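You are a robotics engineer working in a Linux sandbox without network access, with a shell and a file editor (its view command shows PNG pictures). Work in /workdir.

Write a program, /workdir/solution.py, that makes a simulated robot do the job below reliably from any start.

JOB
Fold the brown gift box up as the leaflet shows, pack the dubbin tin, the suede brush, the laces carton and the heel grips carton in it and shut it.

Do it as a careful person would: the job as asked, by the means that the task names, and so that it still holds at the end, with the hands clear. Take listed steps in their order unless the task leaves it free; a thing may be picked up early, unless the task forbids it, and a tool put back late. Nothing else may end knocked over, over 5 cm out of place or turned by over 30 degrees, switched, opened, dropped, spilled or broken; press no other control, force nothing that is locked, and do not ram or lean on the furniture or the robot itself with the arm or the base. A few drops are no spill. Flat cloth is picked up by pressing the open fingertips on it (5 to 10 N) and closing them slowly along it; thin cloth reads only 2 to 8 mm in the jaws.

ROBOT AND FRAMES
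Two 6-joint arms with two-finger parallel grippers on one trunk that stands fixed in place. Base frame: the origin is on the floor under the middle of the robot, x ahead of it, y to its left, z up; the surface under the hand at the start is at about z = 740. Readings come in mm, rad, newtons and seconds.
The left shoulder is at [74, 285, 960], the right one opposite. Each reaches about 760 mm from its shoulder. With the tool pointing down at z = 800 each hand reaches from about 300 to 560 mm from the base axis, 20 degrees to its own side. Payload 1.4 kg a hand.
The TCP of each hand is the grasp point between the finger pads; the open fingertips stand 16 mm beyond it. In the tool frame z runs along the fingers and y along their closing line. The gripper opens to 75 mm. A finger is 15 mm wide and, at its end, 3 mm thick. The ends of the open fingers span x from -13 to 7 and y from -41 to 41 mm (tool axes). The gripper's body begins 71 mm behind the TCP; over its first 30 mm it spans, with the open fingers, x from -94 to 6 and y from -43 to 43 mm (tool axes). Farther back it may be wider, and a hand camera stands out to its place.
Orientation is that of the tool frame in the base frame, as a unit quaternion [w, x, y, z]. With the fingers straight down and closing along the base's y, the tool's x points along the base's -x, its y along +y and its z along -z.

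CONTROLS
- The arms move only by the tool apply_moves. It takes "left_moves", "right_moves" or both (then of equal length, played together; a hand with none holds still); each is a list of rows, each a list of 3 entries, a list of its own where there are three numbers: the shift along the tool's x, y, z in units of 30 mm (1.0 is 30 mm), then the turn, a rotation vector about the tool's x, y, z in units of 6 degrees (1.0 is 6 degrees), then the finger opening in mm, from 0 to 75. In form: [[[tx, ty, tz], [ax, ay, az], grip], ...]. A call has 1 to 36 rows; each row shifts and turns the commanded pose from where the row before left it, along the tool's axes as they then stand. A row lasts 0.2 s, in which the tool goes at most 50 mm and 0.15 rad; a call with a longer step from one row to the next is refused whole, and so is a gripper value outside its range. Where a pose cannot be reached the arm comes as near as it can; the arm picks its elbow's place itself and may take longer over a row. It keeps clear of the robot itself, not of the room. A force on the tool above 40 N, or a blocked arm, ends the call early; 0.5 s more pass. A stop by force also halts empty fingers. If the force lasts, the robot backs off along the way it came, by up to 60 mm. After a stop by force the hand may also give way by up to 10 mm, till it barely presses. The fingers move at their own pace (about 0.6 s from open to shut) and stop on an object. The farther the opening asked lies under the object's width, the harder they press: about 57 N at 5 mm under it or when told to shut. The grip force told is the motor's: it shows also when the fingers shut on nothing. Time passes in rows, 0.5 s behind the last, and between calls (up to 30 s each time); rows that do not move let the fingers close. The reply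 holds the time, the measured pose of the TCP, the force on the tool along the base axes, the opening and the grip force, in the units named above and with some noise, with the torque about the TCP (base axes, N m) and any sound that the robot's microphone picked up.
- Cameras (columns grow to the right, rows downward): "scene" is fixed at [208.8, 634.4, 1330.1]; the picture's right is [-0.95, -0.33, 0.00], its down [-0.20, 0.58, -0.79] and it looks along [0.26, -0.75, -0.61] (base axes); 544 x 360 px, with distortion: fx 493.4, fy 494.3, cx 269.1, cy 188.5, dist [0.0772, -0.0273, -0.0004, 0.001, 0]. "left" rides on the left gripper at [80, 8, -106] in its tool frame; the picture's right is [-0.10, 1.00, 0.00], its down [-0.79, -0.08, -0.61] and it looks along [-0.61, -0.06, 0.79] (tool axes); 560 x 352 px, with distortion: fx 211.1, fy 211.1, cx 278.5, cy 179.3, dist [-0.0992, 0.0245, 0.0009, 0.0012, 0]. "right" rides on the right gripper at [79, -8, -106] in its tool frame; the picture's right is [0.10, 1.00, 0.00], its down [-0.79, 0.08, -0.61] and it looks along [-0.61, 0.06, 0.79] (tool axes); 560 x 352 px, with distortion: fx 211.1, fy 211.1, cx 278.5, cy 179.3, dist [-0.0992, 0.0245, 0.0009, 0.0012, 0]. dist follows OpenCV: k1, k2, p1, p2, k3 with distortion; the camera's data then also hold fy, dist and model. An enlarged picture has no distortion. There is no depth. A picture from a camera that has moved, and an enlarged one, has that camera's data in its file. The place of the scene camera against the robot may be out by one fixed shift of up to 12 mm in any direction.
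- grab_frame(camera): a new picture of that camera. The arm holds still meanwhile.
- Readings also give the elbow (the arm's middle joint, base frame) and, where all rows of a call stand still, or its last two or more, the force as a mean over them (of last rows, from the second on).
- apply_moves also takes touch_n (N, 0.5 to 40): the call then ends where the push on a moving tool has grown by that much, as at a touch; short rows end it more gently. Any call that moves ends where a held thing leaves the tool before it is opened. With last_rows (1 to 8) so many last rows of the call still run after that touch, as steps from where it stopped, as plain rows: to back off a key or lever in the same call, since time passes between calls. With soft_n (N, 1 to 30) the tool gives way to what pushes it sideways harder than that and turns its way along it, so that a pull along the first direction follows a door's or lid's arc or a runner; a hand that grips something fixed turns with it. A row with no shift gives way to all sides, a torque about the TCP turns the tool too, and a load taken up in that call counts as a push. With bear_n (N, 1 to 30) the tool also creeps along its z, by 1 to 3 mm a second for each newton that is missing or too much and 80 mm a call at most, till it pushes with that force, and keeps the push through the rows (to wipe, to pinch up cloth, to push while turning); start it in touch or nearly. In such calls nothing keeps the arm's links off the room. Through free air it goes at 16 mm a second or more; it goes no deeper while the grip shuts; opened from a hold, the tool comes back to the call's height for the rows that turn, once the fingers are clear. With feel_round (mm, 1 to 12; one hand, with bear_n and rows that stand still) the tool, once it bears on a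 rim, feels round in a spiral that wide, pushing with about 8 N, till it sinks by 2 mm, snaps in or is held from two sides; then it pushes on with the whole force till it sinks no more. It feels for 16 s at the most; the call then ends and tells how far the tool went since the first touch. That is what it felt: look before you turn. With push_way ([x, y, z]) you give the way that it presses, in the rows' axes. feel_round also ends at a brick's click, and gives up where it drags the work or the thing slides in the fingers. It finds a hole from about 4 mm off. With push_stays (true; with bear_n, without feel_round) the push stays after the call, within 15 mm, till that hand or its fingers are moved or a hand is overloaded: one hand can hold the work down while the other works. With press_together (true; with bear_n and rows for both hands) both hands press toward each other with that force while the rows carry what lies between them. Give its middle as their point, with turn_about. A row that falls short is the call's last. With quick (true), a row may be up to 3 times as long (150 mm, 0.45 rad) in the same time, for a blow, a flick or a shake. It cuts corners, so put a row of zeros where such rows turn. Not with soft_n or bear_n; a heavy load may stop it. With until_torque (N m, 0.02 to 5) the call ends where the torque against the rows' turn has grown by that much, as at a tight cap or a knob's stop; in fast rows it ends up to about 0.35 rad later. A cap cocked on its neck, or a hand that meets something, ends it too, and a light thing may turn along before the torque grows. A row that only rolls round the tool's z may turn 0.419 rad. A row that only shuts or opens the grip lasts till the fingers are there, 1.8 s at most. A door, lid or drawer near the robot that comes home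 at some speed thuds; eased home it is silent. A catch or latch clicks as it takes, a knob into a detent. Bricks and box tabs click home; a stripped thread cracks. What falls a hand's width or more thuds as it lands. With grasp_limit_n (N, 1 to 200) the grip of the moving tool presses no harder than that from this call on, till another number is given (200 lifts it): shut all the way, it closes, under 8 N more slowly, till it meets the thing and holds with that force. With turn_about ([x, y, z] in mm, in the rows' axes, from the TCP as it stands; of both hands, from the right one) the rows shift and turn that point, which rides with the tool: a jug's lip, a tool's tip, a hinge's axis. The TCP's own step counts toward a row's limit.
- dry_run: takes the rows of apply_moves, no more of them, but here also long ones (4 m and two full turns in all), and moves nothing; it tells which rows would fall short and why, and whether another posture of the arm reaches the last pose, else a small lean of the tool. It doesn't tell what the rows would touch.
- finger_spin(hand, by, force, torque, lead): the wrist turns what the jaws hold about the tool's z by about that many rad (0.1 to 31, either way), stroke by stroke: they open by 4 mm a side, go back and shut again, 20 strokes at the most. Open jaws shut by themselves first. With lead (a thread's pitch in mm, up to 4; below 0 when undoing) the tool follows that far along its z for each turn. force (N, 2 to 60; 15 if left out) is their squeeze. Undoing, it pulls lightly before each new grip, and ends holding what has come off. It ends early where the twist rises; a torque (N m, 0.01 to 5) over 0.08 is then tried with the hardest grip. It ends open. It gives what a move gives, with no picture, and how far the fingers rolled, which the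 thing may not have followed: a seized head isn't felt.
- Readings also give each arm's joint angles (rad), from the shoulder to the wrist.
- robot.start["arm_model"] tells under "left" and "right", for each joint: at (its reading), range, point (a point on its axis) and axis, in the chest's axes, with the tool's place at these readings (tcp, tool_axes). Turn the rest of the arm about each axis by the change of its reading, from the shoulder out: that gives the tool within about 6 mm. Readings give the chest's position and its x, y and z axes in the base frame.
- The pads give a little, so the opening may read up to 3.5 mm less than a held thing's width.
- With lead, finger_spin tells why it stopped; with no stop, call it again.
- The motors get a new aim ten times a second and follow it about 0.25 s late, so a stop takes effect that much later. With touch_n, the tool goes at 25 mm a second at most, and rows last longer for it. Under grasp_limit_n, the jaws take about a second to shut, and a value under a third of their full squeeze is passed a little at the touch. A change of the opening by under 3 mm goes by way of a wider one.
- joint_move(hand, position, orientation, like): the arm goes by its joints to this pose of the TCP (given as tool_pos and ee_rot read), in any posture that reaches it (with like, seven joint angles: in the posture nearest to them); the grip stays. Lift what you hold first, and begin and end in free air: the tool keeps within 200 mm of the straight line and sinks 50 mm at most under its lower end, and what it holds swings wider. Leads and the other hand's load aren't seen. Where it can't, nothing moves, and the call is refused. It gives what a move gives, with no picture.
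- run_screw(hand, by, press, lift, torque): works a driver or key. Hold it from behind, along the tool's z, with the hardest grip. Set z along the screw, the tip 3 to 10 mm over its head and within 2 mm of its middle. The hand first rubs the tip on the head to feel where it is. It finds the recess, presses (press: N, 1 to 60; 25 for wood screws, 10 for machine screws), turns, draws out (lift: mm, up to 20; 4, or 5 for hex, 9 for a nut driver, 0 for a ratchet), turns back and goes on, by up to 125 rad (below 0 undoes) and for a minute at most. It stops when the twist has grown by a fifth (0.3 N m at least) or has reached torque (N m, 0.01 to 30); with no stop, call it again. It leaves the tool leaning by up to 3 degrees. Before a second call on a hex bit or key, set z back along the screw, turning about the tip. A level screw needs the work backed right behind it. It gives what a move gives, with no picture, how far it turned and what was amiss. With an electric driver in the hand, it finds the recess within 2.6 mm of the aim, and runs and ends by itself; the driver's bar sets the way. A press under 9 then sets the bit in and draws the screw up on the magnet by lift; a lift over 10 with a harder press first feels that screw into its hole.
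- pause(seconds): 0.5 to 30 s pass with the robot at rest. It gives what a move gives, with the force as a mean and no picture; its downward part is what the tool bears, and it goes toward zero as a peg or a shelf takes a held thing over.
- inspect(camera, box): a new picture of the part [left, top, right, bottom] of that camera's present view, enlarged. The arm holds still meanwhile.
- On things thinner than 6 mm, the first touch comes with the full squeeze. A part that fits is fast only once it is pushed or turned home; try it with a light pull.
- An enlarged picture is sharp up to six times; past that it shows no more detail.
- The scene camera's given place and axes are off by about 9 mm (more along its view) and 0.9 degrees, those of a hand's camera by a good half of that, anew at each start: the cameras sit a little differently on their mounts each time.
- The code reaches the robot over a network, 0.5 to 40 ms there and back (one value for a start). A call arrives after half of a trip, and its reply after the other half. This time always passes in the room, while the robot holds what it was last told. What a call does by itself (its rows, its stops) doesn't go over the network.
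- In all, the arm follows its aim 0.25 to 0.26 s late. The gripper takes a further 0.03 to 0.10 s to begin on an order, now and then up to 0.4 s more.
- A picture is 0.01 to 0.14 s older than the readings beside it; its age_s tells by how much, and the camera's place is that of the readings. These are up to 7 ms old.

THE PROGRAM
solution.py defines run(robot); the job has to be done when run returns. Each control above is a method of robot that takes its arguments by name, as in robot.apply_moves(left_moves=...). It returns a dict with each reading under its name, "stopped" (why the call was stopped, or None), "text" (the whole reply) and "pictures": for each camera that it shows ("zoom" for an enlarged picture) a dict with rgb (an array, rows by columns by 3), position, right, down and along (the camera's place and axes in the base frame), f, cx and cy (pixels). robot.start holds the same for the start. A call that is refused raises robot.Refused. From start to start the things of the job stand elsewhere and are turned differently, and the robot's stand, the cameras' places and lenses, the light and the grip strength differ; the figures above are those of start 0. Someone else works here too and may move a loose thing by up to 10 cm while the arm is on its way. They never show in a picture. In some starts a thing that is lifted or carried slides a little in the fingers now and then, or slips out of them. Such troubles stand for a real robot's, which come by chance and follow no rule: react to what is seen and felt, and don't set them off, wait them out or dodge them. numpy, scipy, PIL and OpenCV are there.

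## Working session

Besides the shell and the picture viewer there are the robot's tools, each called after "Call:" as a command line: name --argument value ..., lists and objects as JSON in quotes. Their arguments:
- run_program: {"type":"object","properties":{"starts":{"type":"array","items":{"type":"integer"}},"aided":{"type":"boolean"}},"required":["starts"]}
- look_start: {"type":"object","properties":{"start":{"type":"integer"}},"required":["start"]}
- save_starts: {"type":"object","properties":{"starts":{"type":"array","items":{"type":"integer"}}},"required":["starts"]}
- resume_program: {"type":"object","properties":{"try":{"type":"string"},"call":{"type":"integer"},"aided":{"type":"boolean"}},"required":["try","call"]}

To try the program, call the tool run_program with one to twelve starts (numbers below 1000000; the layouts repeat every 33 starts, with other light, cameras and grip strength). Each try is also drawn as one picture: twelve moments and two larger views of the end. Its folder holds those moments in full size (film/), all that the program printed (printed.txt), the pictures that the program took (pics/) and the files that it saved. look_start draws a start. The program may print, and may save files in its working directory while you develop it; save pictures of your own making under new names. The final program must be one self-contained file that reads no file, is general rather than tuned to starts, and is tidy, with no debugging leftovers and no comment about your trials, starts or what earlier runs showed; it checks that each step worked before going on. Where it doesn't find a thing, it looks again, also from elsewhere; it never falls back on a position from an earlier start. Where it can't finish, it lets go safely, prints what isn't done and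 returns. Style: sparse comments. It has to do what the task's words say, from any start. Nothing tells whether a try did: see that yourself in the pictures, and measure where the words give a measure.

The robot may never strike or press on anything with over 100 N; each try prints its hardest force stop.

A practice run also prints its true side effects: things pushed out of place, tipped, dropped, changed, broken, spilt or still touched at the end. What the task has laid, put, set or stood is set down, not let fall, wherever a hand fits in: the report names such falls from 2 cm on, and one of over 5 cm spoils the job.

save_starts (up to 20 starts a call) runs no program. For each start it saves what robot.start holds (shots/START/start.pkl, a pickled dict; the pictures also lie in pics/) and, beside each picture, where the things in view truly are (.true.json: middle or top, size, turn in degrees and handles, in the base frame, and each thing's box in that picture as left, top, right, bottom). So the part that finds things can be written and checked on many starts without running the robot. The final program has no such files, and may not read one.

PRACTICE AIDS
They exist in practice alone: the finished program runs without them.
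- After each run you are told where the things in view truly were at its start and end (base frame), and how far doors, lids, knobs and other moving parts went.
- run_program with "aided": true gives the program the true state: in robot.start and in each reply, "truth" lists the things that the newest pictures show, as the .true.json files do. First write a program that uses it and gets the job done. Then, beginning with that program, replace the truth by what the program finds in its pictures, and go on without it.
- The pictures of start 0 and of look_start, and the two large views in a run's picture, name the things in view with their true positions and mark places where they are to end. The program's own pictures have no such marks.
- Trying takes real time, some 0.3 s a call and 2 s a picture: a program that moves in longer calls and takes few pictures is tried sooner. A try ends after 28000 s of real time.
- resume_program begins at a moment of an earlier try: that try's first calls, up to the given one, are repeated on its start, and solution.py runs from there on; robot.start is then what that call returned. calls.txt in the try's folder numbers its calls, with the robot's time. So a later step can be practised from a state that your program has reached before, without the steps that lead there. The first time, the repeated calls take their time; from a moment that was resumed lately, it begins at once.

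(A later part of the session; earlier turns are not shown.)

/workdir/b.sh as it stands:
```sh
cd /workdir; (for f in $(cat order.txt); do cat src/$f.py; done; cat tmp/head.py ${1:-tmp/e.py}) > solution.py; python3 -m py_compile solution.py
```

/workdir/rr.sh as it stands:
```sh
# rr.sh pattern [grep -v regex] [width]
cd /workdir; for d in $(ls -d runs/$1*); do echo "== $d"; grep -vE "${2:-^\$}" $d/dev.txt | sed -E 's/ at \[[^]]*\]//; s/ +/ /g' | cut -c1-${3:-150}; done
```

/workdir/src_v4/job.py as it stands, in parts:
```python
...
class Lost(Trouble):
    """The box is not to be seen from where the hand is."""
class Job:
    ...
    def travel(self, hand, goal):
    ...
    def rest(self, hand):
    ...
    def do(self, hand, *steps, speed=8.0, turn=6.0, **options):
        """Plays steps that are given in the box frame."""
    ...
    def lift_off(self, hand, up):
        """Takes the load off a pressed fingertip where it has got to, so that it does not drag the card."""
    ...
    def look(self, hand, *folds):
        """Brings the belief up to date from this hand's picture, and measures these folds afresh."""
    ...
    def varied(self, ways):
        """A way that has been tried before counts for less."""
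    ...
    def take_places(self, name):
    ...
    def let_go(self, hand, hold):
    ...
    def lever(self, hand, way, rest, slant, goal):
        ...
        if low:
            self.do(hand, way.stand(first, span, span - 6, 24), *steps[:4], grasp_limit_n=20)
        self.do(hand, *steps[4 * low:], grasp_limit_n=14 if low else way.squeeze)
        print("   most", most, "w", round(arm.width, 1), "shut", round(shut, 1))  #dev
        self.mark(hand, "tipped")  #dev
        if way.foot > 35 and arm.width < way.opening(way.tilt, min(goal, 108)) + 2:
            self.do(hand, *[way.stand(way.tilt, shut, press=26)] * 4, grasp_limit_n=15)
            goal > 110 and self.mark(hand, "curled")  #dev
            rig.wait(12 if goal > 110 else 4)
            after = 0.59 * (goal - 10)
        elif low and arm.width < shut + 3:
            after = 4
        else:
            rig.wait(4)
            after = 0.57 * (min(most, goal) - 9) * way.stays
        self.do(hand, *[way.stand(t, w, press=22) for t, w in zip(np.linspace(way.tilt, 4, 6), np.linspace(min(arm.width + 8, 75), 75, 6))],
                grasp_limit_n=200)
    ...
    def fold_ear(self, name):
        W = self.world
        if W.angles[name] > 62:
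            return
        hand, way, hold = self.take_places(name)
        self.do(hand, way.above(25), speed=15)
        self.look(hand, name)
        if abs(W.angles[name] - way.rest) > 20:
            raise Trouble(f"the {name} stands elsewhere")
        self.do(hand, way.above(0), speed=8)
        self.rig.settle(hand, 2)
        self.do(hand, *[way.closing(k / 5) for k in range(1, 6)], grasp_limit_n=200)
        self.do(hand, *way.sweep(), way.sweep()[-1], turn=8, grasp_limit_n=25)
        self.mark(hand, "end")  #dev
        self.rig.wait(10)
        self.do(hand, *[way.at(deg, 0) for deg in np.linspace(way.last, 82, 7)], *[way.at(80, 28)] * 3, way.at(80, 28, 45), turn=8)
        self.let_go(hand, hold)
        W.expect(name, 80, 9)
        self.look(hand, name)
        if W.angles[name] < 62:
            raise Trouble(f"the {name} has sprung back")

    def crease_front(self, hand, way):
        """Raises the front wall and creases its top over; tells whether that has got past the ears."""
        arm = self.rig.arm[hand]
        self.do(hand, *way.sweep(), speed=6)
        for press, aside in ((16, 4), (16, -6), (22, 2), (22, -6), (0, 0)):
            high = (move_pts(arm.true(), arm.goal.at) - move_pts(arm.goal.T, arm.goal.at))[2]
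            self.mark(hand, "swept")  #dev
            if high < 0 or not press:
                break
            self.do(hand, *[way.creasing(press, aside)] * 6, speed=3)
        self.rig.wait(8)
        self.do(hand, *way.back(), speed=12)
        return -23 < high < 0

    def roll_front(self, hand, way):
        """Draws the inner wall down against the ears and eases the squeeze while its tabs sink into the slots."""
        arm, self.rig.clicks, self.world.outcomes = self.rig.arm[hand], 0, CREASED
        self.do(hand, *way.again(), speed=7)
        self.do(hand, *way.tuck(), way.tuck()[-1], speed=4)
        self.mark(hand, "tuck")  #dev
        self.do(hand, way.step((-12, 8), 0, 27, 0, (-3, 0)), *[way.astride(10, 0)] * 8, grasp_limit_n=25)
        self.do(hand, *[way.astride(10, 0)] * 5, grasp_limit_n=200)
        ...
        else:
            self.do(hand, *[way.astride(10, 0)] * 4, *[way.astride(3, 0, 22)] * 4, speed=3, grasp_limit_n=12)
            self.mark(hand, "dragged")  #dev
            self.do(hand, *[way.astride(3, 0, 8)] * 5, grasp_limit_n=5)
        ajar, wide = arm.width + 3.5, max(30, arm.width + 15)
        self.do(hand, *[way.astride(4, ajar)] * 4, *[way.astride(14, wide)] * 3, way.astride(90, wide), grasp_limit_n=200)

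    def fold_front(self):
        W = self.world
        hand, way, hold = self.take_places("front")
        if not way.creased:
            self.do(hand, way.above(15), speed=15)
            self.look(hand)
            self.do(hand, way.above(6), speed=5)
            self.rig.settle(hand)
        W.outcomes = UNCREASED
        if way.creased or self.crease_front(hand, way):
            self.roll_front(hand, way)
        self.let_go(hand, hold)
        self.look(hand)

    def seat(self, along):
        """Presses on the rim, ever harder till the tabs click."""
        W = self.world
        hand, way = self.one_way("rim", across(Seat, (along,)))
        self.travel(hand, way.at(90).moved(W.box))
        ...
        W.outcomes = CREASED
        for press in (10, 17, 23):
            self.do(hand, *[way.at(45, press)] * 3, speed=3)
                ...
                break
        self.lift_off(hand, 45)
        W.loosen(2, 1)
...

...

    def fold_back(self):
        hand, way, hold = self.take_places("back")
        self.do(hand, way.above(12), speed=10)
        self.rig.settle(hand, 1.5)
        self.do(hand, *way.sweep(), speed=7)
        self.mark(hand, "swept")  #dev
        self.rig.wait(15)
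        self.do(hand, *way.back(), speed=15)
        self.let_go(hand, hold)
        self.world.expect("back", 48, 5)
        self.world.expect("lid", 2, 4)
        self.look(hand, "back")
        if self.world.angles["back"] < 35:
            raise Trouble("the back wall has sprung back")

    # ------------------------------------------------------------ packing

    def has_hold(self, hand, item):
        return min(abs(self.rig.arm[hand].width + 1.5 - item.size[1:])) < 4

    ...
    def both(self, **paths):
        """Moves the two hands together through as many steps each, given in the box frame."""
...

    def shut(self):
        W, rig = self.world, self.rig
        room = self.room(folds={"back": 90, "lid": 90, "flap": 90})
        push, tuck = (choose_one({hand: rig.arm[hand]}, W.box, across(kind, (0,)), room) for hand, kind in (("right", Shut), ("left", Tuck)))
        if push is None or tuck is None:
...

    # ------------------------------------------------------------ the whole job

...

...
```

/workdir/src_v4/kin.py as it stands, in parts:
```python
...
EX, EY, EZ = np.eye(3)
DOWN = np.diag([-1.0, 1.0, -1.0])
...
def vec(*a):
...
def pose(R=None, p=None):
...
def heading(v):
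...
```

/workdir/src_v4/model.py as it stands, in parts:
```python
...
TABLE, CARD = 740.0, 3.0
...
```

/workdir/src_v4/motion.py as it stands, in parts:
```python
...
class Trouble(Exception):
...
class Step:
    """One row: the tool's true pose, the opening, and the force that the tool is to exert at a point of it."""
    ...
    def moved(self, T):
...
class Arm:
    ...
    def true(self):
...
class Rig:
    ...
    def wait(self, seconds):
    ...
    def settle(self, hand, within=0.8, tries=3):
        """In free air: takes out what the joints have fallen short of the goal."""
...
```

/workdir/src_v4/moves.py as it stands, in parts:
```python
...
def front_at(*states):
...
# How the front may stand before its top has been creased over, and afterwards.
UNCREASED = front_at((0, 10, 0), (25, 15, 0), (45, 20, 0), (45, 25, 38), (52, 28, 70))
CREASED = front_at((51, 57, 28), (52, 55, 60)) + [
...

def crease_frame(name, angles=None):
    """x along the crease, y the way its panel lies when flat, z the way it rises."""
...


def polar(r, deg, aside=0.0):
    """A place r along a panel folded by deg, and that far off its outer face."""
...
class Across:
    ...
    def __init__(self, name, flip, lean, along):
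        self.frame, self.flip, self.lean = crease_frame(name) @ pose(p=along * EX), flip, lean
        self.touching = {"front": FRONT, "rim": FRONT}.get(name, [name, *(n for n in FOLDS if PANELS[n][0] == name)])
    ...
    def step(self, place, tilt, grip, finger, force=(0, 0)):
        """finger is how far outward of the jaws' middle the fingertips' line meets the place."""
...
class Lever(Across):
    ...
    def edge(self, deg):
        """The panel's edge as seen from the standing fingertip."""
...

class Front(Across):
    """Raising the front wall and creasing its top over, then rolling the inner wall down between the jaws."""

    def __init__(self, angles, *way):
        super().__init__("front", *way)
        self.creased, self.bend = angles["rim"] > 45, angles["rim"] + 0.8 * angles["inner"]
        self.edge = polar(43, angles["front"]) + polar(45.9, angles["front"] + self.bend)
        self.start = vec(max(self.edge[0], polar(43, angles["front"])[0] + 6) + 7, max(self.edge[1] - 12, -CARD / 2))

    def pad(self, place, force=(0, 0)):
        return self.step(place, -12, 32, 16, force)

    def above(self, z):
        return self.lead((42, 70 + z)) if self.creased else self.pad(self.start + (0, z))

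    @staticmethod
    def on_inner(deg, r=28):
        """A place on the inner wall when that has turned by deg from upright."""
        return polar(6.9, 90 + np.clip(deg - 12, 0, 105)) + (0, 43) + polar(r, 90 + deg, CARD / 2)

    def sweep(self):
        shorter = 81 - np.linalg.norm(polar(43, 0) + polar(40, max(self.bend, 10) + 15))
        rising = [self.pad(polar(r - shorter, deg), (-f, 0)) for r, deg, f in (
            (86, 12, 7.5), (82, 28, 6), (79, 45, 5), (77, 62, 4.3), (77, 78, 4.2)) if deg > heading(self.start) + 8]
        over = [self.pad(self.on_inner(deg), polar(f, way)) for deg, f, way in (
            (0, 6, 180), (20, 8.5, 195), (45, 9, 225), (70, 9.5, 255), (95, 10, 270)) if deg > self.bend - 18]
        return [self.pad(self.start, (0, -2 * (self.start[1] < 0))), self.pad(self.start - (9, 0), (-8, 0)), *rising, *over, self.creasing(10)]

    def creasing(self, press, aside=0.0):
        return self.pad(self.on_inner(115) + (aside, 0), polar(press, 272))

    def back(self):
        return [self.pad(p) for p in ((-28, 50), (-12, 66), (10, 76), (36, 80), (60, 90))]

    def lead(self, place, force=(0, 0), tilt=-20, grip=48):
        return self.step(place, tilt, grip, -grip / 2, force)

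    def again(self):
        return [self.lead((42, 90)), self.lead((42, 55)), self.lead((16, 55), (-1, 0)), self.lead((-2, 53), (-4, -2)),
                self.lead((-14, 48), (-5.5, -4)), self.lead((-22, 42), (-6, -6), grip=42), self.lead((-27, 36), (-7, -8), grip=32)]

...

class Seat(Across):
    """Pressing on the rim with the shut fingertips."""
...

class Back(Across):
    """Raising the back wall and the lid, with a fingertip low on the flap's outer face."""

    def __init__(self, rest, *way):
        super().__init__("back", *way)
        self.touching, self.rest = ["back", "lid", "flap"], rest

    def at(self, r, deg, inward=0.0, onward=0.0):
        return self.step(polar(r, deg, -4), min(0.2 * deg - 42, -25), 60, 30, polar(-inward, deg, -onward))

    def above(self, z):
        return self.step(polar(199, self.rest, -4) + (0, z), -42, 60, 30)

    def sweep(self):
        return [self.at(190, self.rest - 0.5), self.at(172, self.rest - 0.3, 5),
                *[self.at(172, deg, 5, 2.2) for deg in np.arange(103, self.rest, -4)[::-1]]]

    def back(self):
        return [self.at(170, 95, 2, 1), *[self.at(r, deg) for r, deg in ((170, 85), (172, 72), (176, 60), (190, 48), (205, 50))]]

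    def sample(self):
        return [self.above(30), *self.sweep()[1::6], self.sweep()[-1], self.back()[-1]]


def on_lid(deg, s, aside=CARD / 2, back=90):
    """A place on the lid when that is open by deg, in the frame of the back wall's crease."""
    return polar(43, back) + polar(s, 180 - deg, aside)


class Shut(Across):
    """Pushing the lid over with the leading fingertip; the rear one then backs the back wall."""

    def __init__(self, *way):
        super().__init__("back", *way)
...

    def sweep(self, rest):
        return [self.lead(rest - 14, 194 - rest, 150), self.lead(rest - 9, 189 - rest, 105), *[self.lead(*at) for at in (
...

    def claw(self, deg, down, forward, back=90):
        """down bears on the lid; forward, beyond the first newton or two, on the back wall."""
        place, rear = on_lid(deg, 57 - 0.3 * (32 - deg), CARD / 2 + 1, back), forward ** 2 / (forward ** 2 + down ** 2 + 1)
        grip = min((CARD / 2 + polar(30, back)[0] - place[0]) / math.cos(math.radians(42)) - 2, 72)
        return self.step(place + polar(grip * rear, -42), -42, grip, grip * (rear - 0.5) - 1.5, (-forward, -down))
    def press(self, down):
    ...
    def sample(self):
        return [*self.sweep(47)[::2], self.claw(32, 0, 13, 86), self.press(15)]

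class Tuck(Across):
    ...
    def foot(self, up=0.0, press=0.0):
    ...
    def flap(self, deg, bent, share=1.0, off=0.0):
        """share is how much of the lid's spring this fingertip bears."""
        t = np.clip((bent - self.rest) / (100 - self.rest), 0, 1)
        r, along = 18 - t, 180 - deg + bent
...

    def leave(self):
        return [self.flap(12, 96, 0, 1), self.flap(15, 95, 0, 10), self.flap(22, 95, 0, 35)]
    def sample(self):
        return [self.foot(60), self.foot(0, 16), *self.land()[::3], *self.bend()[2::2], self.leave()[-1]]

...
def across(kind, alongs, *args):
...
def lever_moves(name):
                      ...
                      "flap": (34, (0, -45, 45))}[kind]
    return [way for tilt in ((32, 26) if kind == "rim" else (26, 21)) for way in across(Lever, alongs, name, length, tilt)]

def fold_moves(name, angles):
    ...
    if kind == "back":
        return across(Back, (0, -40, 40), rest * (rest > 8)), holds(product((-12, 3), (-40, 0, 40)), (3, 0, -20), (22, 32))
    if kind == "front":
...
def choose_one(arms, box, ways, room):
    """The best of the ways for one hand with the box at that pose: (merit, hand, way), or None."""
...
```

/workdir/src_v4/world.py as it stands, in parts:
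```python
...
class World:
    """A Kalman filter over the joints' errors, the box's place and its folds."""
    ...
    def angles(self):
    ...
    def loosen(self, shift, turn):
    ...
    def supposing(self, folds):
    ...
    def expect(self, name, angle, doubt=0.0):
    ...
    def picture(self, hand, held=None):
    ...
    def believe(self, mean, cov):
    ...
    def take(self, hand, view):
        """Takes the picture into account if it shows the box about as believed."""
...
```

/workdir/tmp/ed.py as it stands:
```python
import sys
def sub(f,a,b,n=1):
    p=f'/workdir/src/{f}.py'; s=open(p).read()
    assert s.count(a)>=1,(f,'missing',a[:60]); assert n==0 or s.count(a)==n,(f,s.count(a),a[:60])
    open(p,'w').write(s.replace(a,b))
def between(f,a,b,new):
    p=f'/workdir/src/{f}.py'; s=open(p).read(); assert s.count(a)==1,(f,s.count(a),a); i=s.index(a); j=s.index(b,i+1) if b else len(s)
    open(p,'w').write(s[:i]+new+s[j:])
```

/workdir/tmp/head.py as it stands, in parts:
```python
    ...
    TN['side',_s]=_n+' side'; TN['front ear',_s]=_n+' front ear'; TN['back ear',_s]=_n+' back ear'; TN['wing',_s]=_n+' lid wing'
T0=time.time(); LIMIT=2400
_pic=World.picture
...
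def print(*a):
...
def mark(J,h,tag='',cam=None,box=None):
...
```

```bash
cd /workdir/tmp && cat > p1.py <<'EOF'
from ed import *
# ---- front
between('moves','class Front(Across):','class Seat(Across):','''class Front(Across):
    """Raising the front wall and bending its top over, then rolling the inner wall down between the jaws."""

    def __init__(self, angles, *way):
        super().__init__("front", *way)
        self.raised, self.bend = angles["front"] > 35 and angles["rim"] > 22, angles["rim"] + 0.8 * angles["inner"]
        self.edge = polar(43, angles["front"]) + polar(45.9, angles["front"] + self.bend)
        self.start = vec(max(self.edge[0], polar(43, angles["front"])[0] + 6) + 7, max(self.edge[1] - 12, -CARD / 2))

    def pad(self, place, force=(0, 0)):
        return self.step(place, -12, 32, 16, force)

    def lead(self, place, force=(0, 0), tilt=-20, grip=23):
        return self.step(place, tilt, grip, -grip / 2, force)

    def above(self, z):
        return self.lead((52, 60 + z)) if self.raised else self.pad(self.start + (0, z))

    def sweep(self):
        shorter = 81 - np.linalg.norm(polar(43, 0) + polar(40, max(self.bend, 10) + 15))
        rising = [self.pad(polar(r - shorter, deg), (-f, 0)) for r, deg, f in (
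            (86, 12, 7.5), (82, 28, 6), (78, 45, 5), (76, 62, 4.3), (76, 78, 4.2)) if deg > heading(self.start) + 8]
        over = [self.pad(polar(6.9, 90 + deg) + (0, 43) + polar(27, 90 + deg, CARD / 2), polar(f, way))
                for deg, f, way in ((0, 5.5, 180), (20, 7, 197), (40, 7, 217), (55, 6.5, 235)) if deg > min(self.bend - 18, 50)]
        return [self.pad(self.start, (0, -2 * (self.start[1] < 0))), self.pad(self.start - (9, 0), (-8, 0)), *rising, *over]

    def back(self):
        return [self.pad(p) for p in ((-10, 72), (10, 76), (36, 72), (62, 70), (72, 80))]

    def again(self):
        """The leading fingertip takes the inner wall near the rim, so that the rim bends and presses the ears down."""
        return [self.lead(*at) for at in (((52, 85),), ((52, 55),), ((30, 55),), ((14, 57), (-1.5, 0)), ((-2, 57), (-3.5, -1)),
                                          ((-13, 54), (-5, -5)), ((-19, 49), (-3, -12)), ((-20, 45), (-2, -18)), ((-20, 42), (-2, -23)))]

    def tuck(self):
        """The outer finger keeps the front wall up while the leading one draws the inner wall down."""
        return [self.lead(place, force, tilt, grip) for place, force, tilt, grip in (
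            ((-22, 34), (-2, -22), -17, 25), ((-25, 24), (-3, -21), -10, 27), ((-25, 14), (-4, -23), -4, 27), ((-25, 5), (-3, -24), 0, 27))]

    def astride(self, z, grip, press=0.0):
        return self.step((-3.5, z), 0, grip, 0, (0, -press))

    def sample(self):
        return [self.above(30), *([] if self.raised else self.sweep()[1::3]), *self.again()[::2], self.tuck()[-1]]


''')
sub('moves','UNCREASED = front_at((0, 10, 0), (25, 15, 0), (45, 20, 0), (45, 25, 38), (52, 28, 70))','UNCREASED = front_at((0, 10, 0), (25, 15, 0), (48, 28, 3), (45, 25, 38), (52, 28, 70))')
sub('moves','((32, 26) if kind == "rim" else (26, 21))','((28, 25) if kind == "rim" else (26, 21))')
between('job','    def crease_front(self','    def roll_front(','')
sub('job','''        self.do(hand, *way.again(), speed=7)
        self.do(hand, *way.tuck(), way.tuck()[-1], speed=4)
        self.mark(hand, "tuck")  #dev
''','''        self.do(hand, *way.again()[:2], speed=12)
        self.rig.settle(hand, 1.5)
        self.do(hand, *way.again()[2:], *way.again()[-1:] * 5, speed=5)
        self.mark(hand, "pressed")  #dev
        self.do(hand, *way.tuck(), way.tuck()[-1], speed=4)
        self.mark(hand, "tuck")  #dev
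        self.rig.wait(8)
''')
between('job','''        if not way.creased:
            self.do(hand, way.above(15)''','''        self.let_go(hand, hold)
        self.look(hand)

    def seat''','''        W.outcomes = UNCREASED
        if not way.raised:
            self.do(hand, way.above(6), speed=5)
            self.rig.settle(hand)
            self.do(hand, *way.sweep(), speed=6)
            self.mark(hand, "swept")  #dev
            self.rig.wait(5)
            self.do(hand, *way.back(), speed=12)
        self.roll_front(hand, way)
''')
sub('job','''        hand, way, hold = self.take_places("front")
        W.outcomes''','''        hand, way, hold = self.take_places("front")
        self.do(hand, way.above(15), speed=15)
        self.look(hand)
        W.outcomes''')
sub('job','''        """Presses on the rim, ever harder till the tabs click."""''','''        """Presses the rim down, so that the tabs click home."""''')
between('job','        for press in (10, 17, 23):','        self.lift_off(hand, 45)','''        self.do(hand, *[way.at(45, 10)] * 3, *[way.at(45, 24)] * 10, speed=3)
        self.mark(hand, "seated")  #dev
''')
sub('job','rig.wait(12 if goal > 110 else 4)','rig.wait(16 if goal > 110 else 4)')
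# ---- back
between('moves','class Back(Across):','def on_lid(','''class Back(Across):
    """Raising the lid and the back wall: from flat by a fingertip low on the flap's outer face, then from underneath."""

    def __init__(self, angles, *way):
        super().__init__("back", *way)
        self.touching, self.last = ["back", "lid", "flap"], 102 + 0.9 * max(angles["lid"], 0)
        self.end = polar(43, angles["back"]) + polar(125, angles["back"] + angles["lid"])
        self.flat = self.end[1] < 25
        self.rest = heading(self.end) * (self.end[1] > 12)

    def at(self, r, deg, inward=0.0, onward=0.0):
        return self.step(polar(r, deg, -4), min(0.2 * deg - 42, -25), 60, 30, polar(-inward, deg, -onward))

    def above(self, z):
        return self.step(polar(203, self.rest, -4) + (0, z), -42, 60, 30)

    def sweep(self):
        if self.flat:
            return [self.at(190, self.rest - 0.5), self.at(172, self.rest - 0.3, 5),
                    *[self.at(172, deg, 4.5, 2.2) for deg in np.arange(40, self.rest, -3)[::-1]]]
        under = max(self.rest - 12, 0)
        return [self.at(200, under), self.at(158, under), *[self.at(156, deg, 0.5, 1.8) for deg in np.arange(self.last, under, -4)[::-1]]]

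    def back(self):
        if self.flat:
            return [self.at(170, 30, 3, 1), self.at(170, 18, 1), self.at(200, 15), self.at(203, 25)]
        return [self.at(154, self.last - 10, 0, 1), *[self.at(r, deg) for r, deg in ((154, 80), (156, 65), (162, 48), (200, 44), (205, 55))]]

    def sample(self):
        return [self.above(30), *self.sweep()[1::5], self.at(156, 60, 1, 2), self.at(156, self.last, 1, 2), self.back()[-1]]


''')
sub('moves','across(Back, (0, -40, 40), rest * (rest > 8))','across(Back, (0, -40, 40), angles)')
between('job','    def fold_back(self):','    # ------------------------------------------------------------ packing','''    def fold_back(self):
        W = self.world
        hand, way, hold = self.take_places("back")
        for _ in range(4):
            way = Back(W.angles, way.flip, way.lean, way.along)
            self.do(hand, way.above(12), speed=10)
            self.rig.settle(hand, 1.5)
            W.outcomes = lid_at((0, 0), (16, 0), (4, 14), (10, 20), *[(46, 2), (38, 16)] * (not way.flat))
            self.do(hand, *way.sweep(), speed=7)
            self.mark(hand, "swept")  #dev
            self.rig.wait(4 if way.flat else 15)
            self.do(hand, *way.back(), speed=15)
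            W.loosen(2, 1)
            self.look(hand)
            if W.angles["back"] > 30:
                return self.let_go(hand, hold)
        raise Trouble("the back wall does not come up")

''')
sub('moves','self.frame, self.flip, self.lean = crease_frame(name) @ pose(p=along * EX), flip, lean','self.frame, self.flip, self.lean, self.along = crease_frame(name) @ pose(p=along * EX), flip, lean, along')
sub('moves','''def crease_frame(name''','''def lid_at(*states):
    return [{name: (deg, 4) for name, deg in zip(("back", "lid", "flap"), angles)} for angles in states]


SHUT = [{"back": (89, 2), "lid": (lid, 2.5), "flap": (85, 0)} for lid in (92, 84)]
SPRUNG = lid_at(*((back, lid, flap) for back, lid in ((85, 74), (80, 63), (70, 52), (55, 45)) for flap in (40, 60)))


def crease_frame(name''')
# ---- shut
between('moves','    def sweep(self, rest):','    def claw(','''    def sweep(self, back, lid):
        opened, share = 180 - back - lid, 1 if lid < 30 else 0.55
        ahead = [(max(b, back), deg, s, push * share, inward) for b, deg, s, push, inward in (
            (60, 118, 98, 0.5, 0), (73, 103, 76, 1.5, 0.5), (84, 88, 60, 2.8, 1), (90, 76, 57, 4.2, 1.3), (90, 62, 57, 5, 1),
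            (90, 47, 57, 5.2, 0.5), (90, 33, 57, 5.2, 0)) if deg < max(opened - 4, 40)]
        s = ahead[0][2] + 7
        return [self.lead(back - 14, opened + 14, s + 45), self.lead(back - 9, opened + 9, s), *[self.lead(*at) for at in ahead]]

''')
sub('moves','(CARD / 2 + polar(30, back)[0] - place[0])','(CARD / 2 + polar(33, back)[0] - place[0])')
sub('moves','return [*self.sweep(47)[::2], self.claw(32, 0, 13, 86), self.press(15)]','return [*self.sweep(47, 0)[::2], self.claw(32, 0, 16, 86), self.press(15)]')
between('moves','''        t = np.clip((bent - self.rest) / (100 - self.rest), 0, 1)''','    def leave(self):','''        t, r, along = np.clip((bent - self.rest) / (100 - self.rest), 0, 1), 21, 180 - deg + bent
        normal = min(5.5 * (bent - self.rest) + 90 * t ** 3, 340) / r * (off == 0)
        drag = (270 * share - normal * (r + polar(125, bent)[0])) / polar(125, bent)[1]
        place = on_lid(deg, 125, 0, 90 - 4 * t) + polar(r, along, CARD / 2 + off)
        return self.step(place, 12, 0, 1 - 3.5 * t, polar(drag, along, -normal))

    def land(self, opened):
        return [self.flap(deg, self.rest + more, share) for deg, more, share in (
            (opened + 12, 0, 0), (opened + 2, 0, 0), (opened - 2, 5, 0.4), ((opened + 24) / 2, 12, 1))]

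    def bend(self):
        return [self.flap(*at) for at in ((26.5, 80), (25.5, 92), (24.5, 103), (18, 102), (12, 100))]

''')
sub('moves','*self.land()[::3]','*self.land(32)[::3]')
between('job','    def shut(self):','''    # ------------------------------------------------------------ the whole job''','''    def opened(self):
        return 180 - self.world.angles["back"] - self.world.angles["lid"]

    def lower_lid(self, push, tuck):
        """The left hand stops the box while the right one pushes the lid over, and then goes above the flap."""
        W, rig = self.world, self.rig
        self.rest("right")
        self.travel("left", tuck.foot(70).moved(W.box))
        self.look("left")
        self.do("left", tuck.foot(8), speed=10)
        rig.settle("left", 1.5)
        self.do("left", tuck.foot(-2), tuck.foot(0, 16), speed=4)
        steps, down = push.sweep(W.angles["back"], W.angles["lid"]), 5.3 if W.angles["lid"] < 30 else 3
        self.travel("right", steps[0].moved(W.box))
        W.take("right", W.picture("right"))
        self.do("right", steps[1])
        rig.settle("right", 2)
        W.outcomes = SPRUNG + lid_at((48, 5, W.angles["flap"]))
        self.do("right", *steps[2:], *[push.claw(32, down, 1.5)] * 2, speed=6)
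        self.mark("right", "claw")  #dev
        self.do("left", tuck.foot(0), tuck.foot(12), speed=6)
        self.do("left", tuck.step((-175, 70), 25, 0, 0), tuck.flap(42, 54, 0, 45), speed=12)
        W.loosen(4, 1.5)
        for _ in range(3):
            W.outcomes = [{"back": (90, 2), "lid": (lid, 4)} for lid in (50, 59, 68)]
            self.look("left", "flap")
            if 21 < self.opened() < 42:
                return down
            down += 2 * np.sign(self.opened() - 32)
            self.do("right", *[push.claw(32, down, 1.5)] * 8)
        raise Trouble("the lid does not come over")

    def tuck_flap(self, push, tuck, down):
        """The left hand bends the flap in and brings the lid down with it; the right one backs the box, then takes over."""
        tuck.rest = self.world.angles["flap"]
        land, bend = tuck.land(self.opened()), tuck.bend()
        self.world.outcomes = SHUT + SPRUNG
        self.do("left", land[0], speed=10)
        self.rig.settle("left", 1)
        self.do("left", land[1], speed=4)
        self.both(left=land[1:], right=[push.claw(32, share * down, 1.5) for share in (1, 0.6, 0)])
        self.mark("left", "landed")  #dev
        bend, backing = land[-1:] + bend, [push.claw(32, 0, 1.5)] + [push.claw(32, 0, s.force[0] + 1, 87) for s in bend]
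        self.both(left=bend[:4] + bend[3:4], right=backing[:4] + backing[3:4])
        self.mark("left", "bent")  #dev
        self.both(left=bend[3:], right=backing[3:])
        self.mark("left", "lowered")  #dev
        self.both(left=bend[-1:] * 2 + tuck.leave(),
                  right=[backing[-1], push.claw(11, 6, -backing[-1].force[0], 87), push.claw(11, 8, 1, 87), push.press(12), push.press(15)])
        self.mark("left", "off")  #dev
        self.rig.wait(20)
        self.lift_off("right", 60)

    def is_shut(self):
        """Looks at the lid from the front, with both hands off it."""
        W = self.world
        if not W.outcomes:
            return self.opened() < 7
        W.loosen(6, 2)
        for name, angle in (("back", 80), ("lid", 60)):
            W.expect(name, angle, 10)
        self.rest("right")
        for u, z in ((-125, 135), (-150, 175), (-60, 210)):
            self.travel("left", Step(W.box @ pose(DOWN, (u, 0, z)), 75))
            if W.take("left", W.picture("left")):
                return self.opened() < 7
        raise Lost("the lid is not to be seen")

    def shut(self):
        W = self.world
        if self.is_shut():
            return
        room = self.room(folds={"back": 90, "lid": 90, "flap": 90})
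        push, tuck = (choose_one({hand: self.rig.arm[hand]}, W.box, self.varied(across(kind, (0,))), room)
                      for hand, kind in (("right", Shut), ("left", Tuck)))
        if push is None or tuck is None:
            raise Trouble("no way to reach the lid")
        print("shut", [(round(w[0], 1), w[2].flip, w[2].lean) for w in (push, tuck)])  #dev
        self.tuck_flap(push[2], tuck[2], self.lower_lid(push[2], tuck[2]))
        if not self.is_shut():
            raise Trouble("the lid has sprung open")

''')
sub('job','self.varied(across(kind, (0,))), room)','across(kind, (0,)), room)')
EOF
python3 p1.py && cd .. && sed -i 's/LIMIT=2400/LIMIT=2700/' tmp/head.py && cat > tmp/e_front.py <<'EOF'
def stages(J):
    def stop(): raise RuntimeError('gave up')
    return J.steps()[:8]+[('stop',stop)]
EOF
sh b.sh tmp/e_front.py; cat tmp/f1.py | head -50
```

```text
from fake import *
import io,contextlib,traceback
from multiprocessing import Pool
def one(s):
    J=fake_job(s); W=J.world; out=io.StringIO(); t=time.time(); stage='survey'; mer=[]
    with contextlib.redirect_stdout(out):
      try:
        J.survey()
        for sd in(1,-1):
            stage='side'; h,w=J.one_way(('side',sd),lever_moves(('side',sd))); J.travel(h,w.set_for(0).stand(-2,75,up=55).moved(W.box)); W.expect(('side',sd),86)
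        stage='shift'; J.shift_box(J.work)
        if 'short' not in sys.argv:
          for n in(('front ear',1),('front ear',-1),('back ear',-1),('back ear',1)): stage=n; J.fold_ear(n)
          stage='pry'; h,w=J.one_way('rim',lever_moves('rim')); J.travel(h,w.set_for(0).stand(-2,75,up=55).moved(W.box)); W.expect('rim',14); stage='front'; J.fold_front(); W.believe(*W.supposing(CREASED[1])); J.fold_front(); W.believe(*W.supposing(CREASED[2])); J.seat(0); J.seat(50); J.seat(-50)
          for n,a in((('wing',1),88),(('wing',-1),88),('flap',54)):
            stage=n; h,w=J.one_way(n,lever_moves(n)); J.travel(h,w.set_for(0).stand(-2,75,up=55).moved(W.box)); W.expect(n,a)
          stage='back'; J.fold_back()
        else:
          for k,v in FOLDED.items(): W.expect(k,v)
        for n in ITEMS: stage=n; J.pack(n)
        stage='shut'; J.shut(); stage='ok'
      except Trouble as e: stage=f'{stage}: {e}'
    txt=out.getvalue(); open(f'tmp/fake/{s}.txt','w').write(txt)
    return f"{s} {stage} t={time.time()-t:.0f} sides {[l.split()[3] for l in txt.split(chr(10)) if l.startswith('way (') and 'side' in l]} picks {txt.count('carry')} shifts {txt.count('shift')} work {J.work} bounds {J.low} {J.high}"
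if __name__=='__main__':
    os.makedirs('tmp/fake',exist_ok=True)
    for l in Pool(2).imap(one,[int(a) for a in sys.argv[1:] if a.isdigit()] or range(33)): print(l,flush=True)
```

Call:
resume_program --try "077_start75" --call 261 --aided true

```text
start 75: the program ran to its end; ended at 623 s after 83 calls; force stops 0; side effects: none; picture: runs/080_start75/film.png
truly, at the start (base frame, mm): brown gift box middle [425.0, -47.0, 741.0], turned -100.0 degrees; dubbin tin middle [694.0, 100.0, 751.0], turned 32.0 degrees; brown gift box inside top [427.0, -48.0, 743.0], turned -100.0 degrees; suede brush middle [387.0, 214.0, 753.0], turned -109.0 degrees; laces carton middle [394.0, -270.0, 749.0], turned 88.0 degrees; heel grips carton middle [484.0, -351.0, 749.0], turned -156.0 degrees; brown gift box inner wall middle [289.0, -22.0, 741.0], turned to 0.0 degrees (shut 90.0, open 0.0); brown gift box left front ear middle [358.0, 90.0, 741.0], turned to -0.0 degrees (shut 90.0, open 0.0); brown gift box wall top middle [313.0, -27.0, 741.0], turned to -0.0 degrees (shut 90.0, open 0.0); brown gift box front wall middle [337.0, -31.0, 741.0], turned to -0.0 degrees (shut 90.0, open 0.0); brown gift box right front ear middle [313.0, -152.0, 741.0], turned to -0.0 degrees (shut 90.0, open 0.0); brown gift box left side middle [447.0, 74.0, 741.0], turned to 0.0 degrees (shut 90.0, open 0.0); brown gift box right side middle [403.0, -168.0, 741.0], turned to 0.0 degrees (shut 90.0, open 0.0); brown gift box right back ear middle [490.0, -184.0, 741.0], turned to 0.0 degrees (shut 90.0, open 0.0); brown gift box left back ear middle [535.0, 58.0, 741.0], turned to 0.0 degrees (shut 90.0, open 0.0); brown gift box back wall middle [513.0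, -63.0, 741.0], turned to -0.0 degrees (shut 90.0, open 0.0)
truly, at the end (base frame, mm): brown gift box middle [421.0, 16.0, 742.0], turned 173.0 degrees; dubbin tin middle [694.0, 100.0, 751.0], turned 32.0 degrees; brown gift box inside top [421.0, 14.0, 743.0], turned 173.0 degrees; suede brush middle [415.0, 238.0, 753.0], turned -180.0 degrees; laces carton middle [389.0, -358.0, 749.0], turned 0.0 degrees; heel grips carton middle [484.0, -351.0, 749.0], turned -156.0 degrees; brown gift box wall top middle [428.0, 80.0, 784.0], turned to 91.1 degrees (shut 90.0, open 0.0); brown gift box inner wall middle [428.0, 76.0, 763.0], turned to 88.0 degrees (shut 90.0, open 0.0); brown gift box front wall middle [429.0, 83.0, 763.0], turned to 89.3 degrees (shut 90.0, open 0.0); brown gift box right side middle [320.0, 28.0, 763.0], turned to 89.2 degrees (shut 90.0, open 0.0); brown gift box left side middle [522.0, 4.0, 763.0], turned to 89.2 degrees (shut 90.0, open 0.0); brown gift box right back ear middle [336.0, -41.0, 763.0], turned to 83.9 degrees (shut 90.0, open 0.0); brown gift box left back ear middle [490.0, -60.0, 763.0], turned to 82.6 degrees (shut 90.0, open 0.0); brown gift box back wall middle [410.0, -73.0, 742.0], turned to 0.0 degrees (shut 90.0, open 0.0); brown gift box lid flap middle [391.0, -235.0, 742.0], turned to 0.1 degrees (shut 90.0, open 0.0); brown gift box right lid wing middle [288.0, -146.0, 742.0], turned to 0.4 degrees (shut 90.0, open 0.0)
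truly, parts that move: brown gift box inner wall turns from 90 (shut) to 0 (open) degrees: 0 at the start, -0.6 to 108.7 on the way, 88 at the end; brown gift box left front ear turns from 90 (shut) to 0 (open) degrees: -0 at the start, -0 to 100.4 on the way, 89.5 at the end; brown gift box wall top turns from 90 (shut) to 0 (open) degrees: -0 at the start, -0.4 to 97.4 on the way, 91.1 at the end; brown gift box front wall turns from 90 (shut) to 0 (open) degrees: -0 at the start, -0.2 to 91.6 on the way, 89.3 at the end; brown gift box right front ear turns from 90 (shut) to 0 (open) degrees: -0 at the start, -0 to 101.6 on the way, 89.5 at the end; brown gift box left side turns from 90 (shut) to 0 (open) degrees: 0 at the start, 0 to 90.4 on the way, 89.2 at the end; brown gift box right side turns from 90 (shut) to 0 (open) degrees: 0 at the start, 0 to 90.4 on the way, 89.2 at the end; brown gift box right back ear turns from 90 (shut) to 0 (open) degrees: 0 at the start, 0 to 84.4 on the way, 83.9 at the end
TROUBLE in stop 341 RuntimeError('gave up')
```

```bash
cd /workdir && sh rr.sh 080 'look|measure' 220 | sed -E 's/ .be=[0-9]+//g'
```

```text
== runs/080_start75
resumed fold-left-back-ear-in 261
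way rim 11.0 left 1 0 [-110.5 -18. 1.5]
 rest 0 foot 21 slant -2.0 span 0.8 outward -1.7 7.2
 most 44 w 61.0 shut 29.7
275 tipped err [-0.1 -0. -2.7] F [-3.7 -4.1 26.5] w 61.0 8.8 box[421, 18, 742]y263t0 iw=15 wt=32 Rfe=85 Lfe=82 Rs=84 Ls=84
way front left 8.8 {'flip': 1, 'lean': 0} [45. 0. 3.] [-0.6 0. -0.8]
291 swept err [13.6 2.5 0.4] F [-5.8 -9.8 4.9] w 32.1 0.8 box[420, 14, 741]y263t0 iw=12 wt=49 fw=91 Lfe=97 Rfe=97 Ls=82
299 pressed err [-1.8 5.7 -1.3] F [-3.1 1.2 25.5] w 23.7 3.6 box[420, 15, 741]y263t0 wt=58 iw=32 fw=92 Lfe=100 Rfe=102 Ls=83
 STOP 300 stopped in row 12 (left hand): the arm was blocked (hand on something outsi
TROUBLE 300 Trouble('stopped in row 12 (left hand): the arm was blocked (hand on something outside); the commanded pose is ['fold_front_wall2011', 'fold_front1984', 'roll_front1956']
301 trouble err [-4. 7.3 41. ] F [1.2 4.4 6.1] w 26.7 0.1 box[420, 15, 741]y263t0 wt=65 iw=26 fw=91 Lfe=100 Rfe=100 Ls=85
 outcomes [(0.36, 217), (0.39, 175), (0.37, 197)]
way front left 7.4 {'flip': 1, 'lean': -10} [45. 0. 3.] [-0.6 0. -0.8]
317 pressed err [ 1.2 5.5 -2. ] F [-4.3 3.5 25.3] w 23.0 2.9 box[420, 15, 741]y263t0 wt=61 iw=37 fw=91 Rfe=99 Lfe=99 Rs=84 Ls=84
319 tuck err [ 4.5 3.5 -7.1] F [-5.3 -5.6 22.7] w 27.6 2.8 box[420, 15, 741]y263t0 iw=57 fw=90 wt=97 Rfe=90 Lfe=90 Rs=90 Ls=90
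323 squeezed err [-0.8 3.9 -6.5] F [ 2. 4. -3.5] w 8.6 36.1 box[421, 15, 741]y263t0 fw=90 iw=109 wt=72 bw=1 Rfe=90 Lfe=90 Rs=88 Ls=88
325 dragged err [-0.6 5.1 -4.7] F [ 0.8 -0.6 23.6] w 8.6 36.1 box[421, 16, 741]y263t0 fw=90 iw=108 wt=72 bw=1 Rfe=90 Lfe=90 Rs=88 Ls=88
 outcomes [(0.41, 195), (0.41, 196), (0.48, 231)]
way rim 9.0 left 1 10 [-67.5 0. 1.5]
338 seated err [ 0.2 -2.9 -6.3] F [ 1.9 2.3 24.8] w 0.0 40.6 box[421, 16, 741]y263t0 wt=91 iw=88 fw=90 Lfe=90 Rfe=90 Ls=89 heard: click, click
 outcomes [(0.42, 189), (0.41, 186), (0.51, 183)]
CKPT roll-front-wall-over call 341
 cpu 5 real 253
342 box[421, 16, 742]y263t0 wt=91 iw=88 fw=89 Rfe=90 Lfe=90 Rs=89 Ls=89
343 box[421, 16, 742]y263t0 wt=91 iw=88 fw=89 Rfe=90 Lfe=90 Rs=89 Ls=89
344 box[421, 16, 742]y263t0 wt=91 iw=88 fw=89 Rs=89 Ls=89
```

```bash
cd /workdir/tmp && cat > p2.py <<'EOF'
from ed import *
sub('moves','tilt=-20, grip=23):','tilt=-20, grip=29):')
between('moves','''        return [self.lead(*at) for at in (((52, 85),)''','    def astride(','''        return [self.lead(*at) for at in (((52, 85),), ((52, 56),), ((30, 56),), ((14, 58), (-1.5, 0)), ((-2, 59), (-3.5, -1)),
                                          ((-15, 55), (-5, -5)), ((-23, 49), (-3, -12)), ((-25, 44), (-2, -18)))]

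    def press(self, grip):
        return self.lead((2 - 0.94 * grip, 40), (-1.5, -23), grip=grip)

    def tuck(self):
        """The outer finger keeps the front wall up while the leading one draws the inner wall down."""
        return [self.lead(place, force, tilt, grip) for place, force, tilt, grip in (
            ((-25, 24), (-3, -18), -12, 28), ((-25, 14), (-4, -22), -4, 27), ((-25, 5), (-3, -24), 0, 27))]

''')
sub('moves','*self.again()[::2], self.tuck()[-1]]','*self.again()[::2], self.press(29), self.tuck()[-1]]')
sub('job','''        self.do(hand, *way.again()[2:], *way.again()[-1:] * 5, speed=5)
        self.mark(hand, "pressed")  #dev
''','''        self.do(hand, *way.again()[2:], speed=5)
        for grip in (29, 33, 38):
            self.do(hand, *[way.press(grip)] * 8, speed=3)
            self.mark(hand, "pressed")  #dev
            if arm.true()[2, 3] < arm.goal.T[2, 3] - 17:
                break
''')
sub('job','''        self.mark(hand, "tuck")  #dev
        self.rig.wait(8)''','''        self.mark(hand, "tuck")  #dev
        self.rig.wait(20)''')
sub('job','''            self.do(hand, *[way.astride(10, 0)] * 4, *[way.astride(3, 0, 22)] * 4, speed=3, grasp_limit_n=12)
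            self.mark(hand, "dragged")  #dev
            self.do(hand, *[way.astride(3, 0, 8)] * 5, grasp_limit_n=5)
''','''            light = arm.width - 0.6
            self.do(hand, *[way.astride(10, light)] * 3, *[way.astride(3, light, 22)] * 4, way.astride(3, light, 8), speed=3, grasp_limit_n=12)
            self.mark(hand, "dragged")  #dev
''')
sub('job','rig.wait(16 if goal > 110 else 4)','rig.wait(28 if goal > 110 else 4)')
EOF
python3 p2.py; cd ..; cat fake.py | head -70; sed -n '/def play/,/def follow/p' src/motion.py >/dev/null; grep -n "def line" -A9 src/motion.py | head -3
```

```text
"""Kinematic stand-in: runs the job's planning without the simulator."""
from lib import *
WALLS=json.load(open('/workdir/tmp/walls.json'))
class FakeRobot:
    def __init__(s,start): s.start=start; s.n=0
class FakeRig(Rig):
    hold=None
    def play(s,left=None,right=None,**o):
        for h,p in(('left',left),('right',right)):
            if not p: continue
            a=s.arm[h]
            if min(a.room(x.T) for x in p)<-0.005: raise Trouble(f'the {h} hand cannot reach')
            a.goal=p[-1]; a.q=joints_for(h,p[-1].T)[0]; a.q_goal=a.q.copy(); a.width=max(p[-1].grip,s.hold or 0) ; s.rows+=len(p); s.log.append((h,p))
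        s.calls+=1; return s.last
    def grip(s,h,w,limit):
        a=s.arm[h]; a.goal=Step(a.goal.T,w,a.goal.force,a.goal.at); a.width=max(w,s.hold or 0); s.calls+=1
    def settle(s,*a,**k): pass
    def wait(s,*a): pass
def fake_job(layout,place=None,angles={},noise=0):
    st=pickle.load(open(f'/workdir/shots/{layout}/start.pkl','rb')); T=shot_truth(layout); b=T['brown gift box']
    J=Job(FakeRobot(st)); J.rig=FakeRig(J.robot); J.rig.rows=J.rig.calls=0; J.rig.log=[]
    J.world=World(J.rig,place if place is not None else (*b['centre'][:2],wrap(b['yaw']+90)))
    for k,v in angles.items(): J.world.expect(k,v)
    J.true_items={n:Item(n,lying((*T[n]['centre'][:2],T[n]['yaw']))) for n in ITEMS}
    J.true_wall=WALLS[layout]
    return J
World.picture=lambda *a,**k:None
Job.inside=Job.look=Job.mark=Job.find_box=lambda *a,**k:None
Job.find=World.take=lambda *a,**k:True
def _fi(J,names,*a):
    for p in LOOKOUTS: J.lookout(p)
    J.items=J.true_items; J.walls=[J.true_wall]
Job.find_items=_fi
_pick=Job.pick
def _pk(J,name,*a):
    J.rig.hold=J.items[name].size[1]-1.5
    try: return _pick(J,name,*a)
    finally: J.rig.hold=None
Job.pick=_pk
FOLDED={n:88 for n in FOLDS}; FOLDED.update(back=47,lid=1,flap=54)
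164:    def line(self, hand, *steps, speed=30.0, turn=6.0):
165-        """Rows from the arm's present goal through the steps."""
166-        out, a = [], self.arm[hand].goal
```

```bash
cd /workdir && cat >> fake.py <<'EOF'
def _resolve(W,*a,**k):
    o=W.outcomes; W.outcomes=[]
    if not o or 'back' not in o[0]: return True
    pick=o[0] if o[0] is SHUT[0] else o[4] if len(o)==6 else o[1]
    W.believe(*W.supposing(pick)); return True
World.take=_resolve
Job.look=lambda J,*a,**k:_resolve(J.world)
EOF
cat lib.py | head -20; sed -i "s/W.believe(\*W.supposing(CREASED\[2\])); J.seat(0); J.seat(50); J.seat(-50)/W.believe(*W.supposing(CREASED[2])); J.seat(0); W.outcomes=[]/" tmp/f1.py; time ./py tmp/f1.py 4 7 19 26; grep -E "^way (back|front)|^shut" tmp/fake/{4,7,19}.txt | cut -c1-140
```

```text
import sys,pickle,time,glob,os,json; sys.path.insert(0,'/workdir')
for _f in open('/workdir/order.txt').read().split(): exec(compile(open(f'/workdir/src/{_f}.py').read(),_f,'exec'))
from dev import *
from PIL import Image
def rdpose(r,h):
    w,x,y,z=r[h+'_ee_rot']; return pose(Rotation.from_quat([x,y,z,w]).as_matrix(),r[h+'_tool_pos'])
def draw(v,cam,angles,im=None,col=(0,255,255),sc=1):
    im=cv2.resize(v.rgb,None,fx=sc,fy=sc,interpolation=cv2.INTER_CUBIC) if im is None else im
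    s=Sight(v,cam,angles,1)
    for p,f,c in zip(s.px,s.face,s.crease):
        cv2.circle(im,tuple((((p+.5)*sc-.5)*16).astype(int).tolist()),int(16*1.0),(255,0,0) if f else (0,0,255) if c else col,-1,cv2.LINE_AA,4)
    return im
def sheet(ims,ncol,fn='/workdir/tmp/m.png'):
    h=max(i.shape[0] for i in ims); w=max(i.shape[1] for i in ims); nr=(len(ims)+ncol-1)//ncol
    M=np.zeros((nr*h,ncol*w,3),np.uint8)
    for k,i in enumerate(ims): M[k//ncol*h:k//ncol*h+i.shape[0],k%ncol*w:k%ncol*w+i.shape[1]]=i
    Image.fromarray(M).save(fn)
def hand_views(L):
    last=None
    for i,(n,kw,r,C) in enumerate(L):
4 ok t=7 sides ['9.0', '10.0'] picks 6 shifts 1 work [400. -36. -98.] bounds [ 241.4 -488. ] [644.8 282.8]
7 ok t=8 sides ['10.0', '10.0'] picks 6 shifts 2 work [400. -36. -98.] bounds [ 310. -488.] [659.7 268. ]
19 side: no way to reach the ('side', -1) t=0 sides ['9.3'] picks 0 shifts 0 work [411.9 -41.3 -98. ] bounds [ 310.  -493.3] [671.9 268. ]
26 ok t=6 sides ['10.0', '9.3'] picks 5 shifts 1 work [400. -60. -98.] bounds [ 169.4 -538. ] [630.  227.3]
tmp/fake/4.txt:way front left 7.5 {'flip': 1, 'lean': 0} [45.  0.  3.] [-0.6  0.  -0.8]
tmp/fake/4.txt:way front left 7.4 {'flip': 1, 'lean': -10} [45.  0.  3.] [-0.6  0.  -0.8]
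tmp/fake/4.txt:way back right 5.8 {'flip': -1, 'lean': 0, 'last': np.float64(102.0)} [-12.  40.   3.] [ 0.4  0.  -0.9]
tmp/fake/4.txt:shut [(9.0, -1, -10), (10.0, -1, 0)]
tmp/fake/7.txt:way front left 7.5 {'flip': 1, 'lean': 0} [45.  0.  3.] [-0.6  0.  -0.8]
tmp/fake/7.txt:way front left 7.4 {'flip': 1, 'lean': -10} [45.  0.  3.] [-0.6  0.  -0.8]
tmp/fake/7.txt:way back right 5.8 {'flip': -1, 'lean': 0, 'last': np.float64(102.0)} [-12.  40.   3.] [ 0.4  0.  -0.9]
tmp/fake/7.txt:shut [(9.0, -1, -10), (10.0, -1, 0)]
real	0m13.915s
user	0m21.606s
sys	0m0.103s
```

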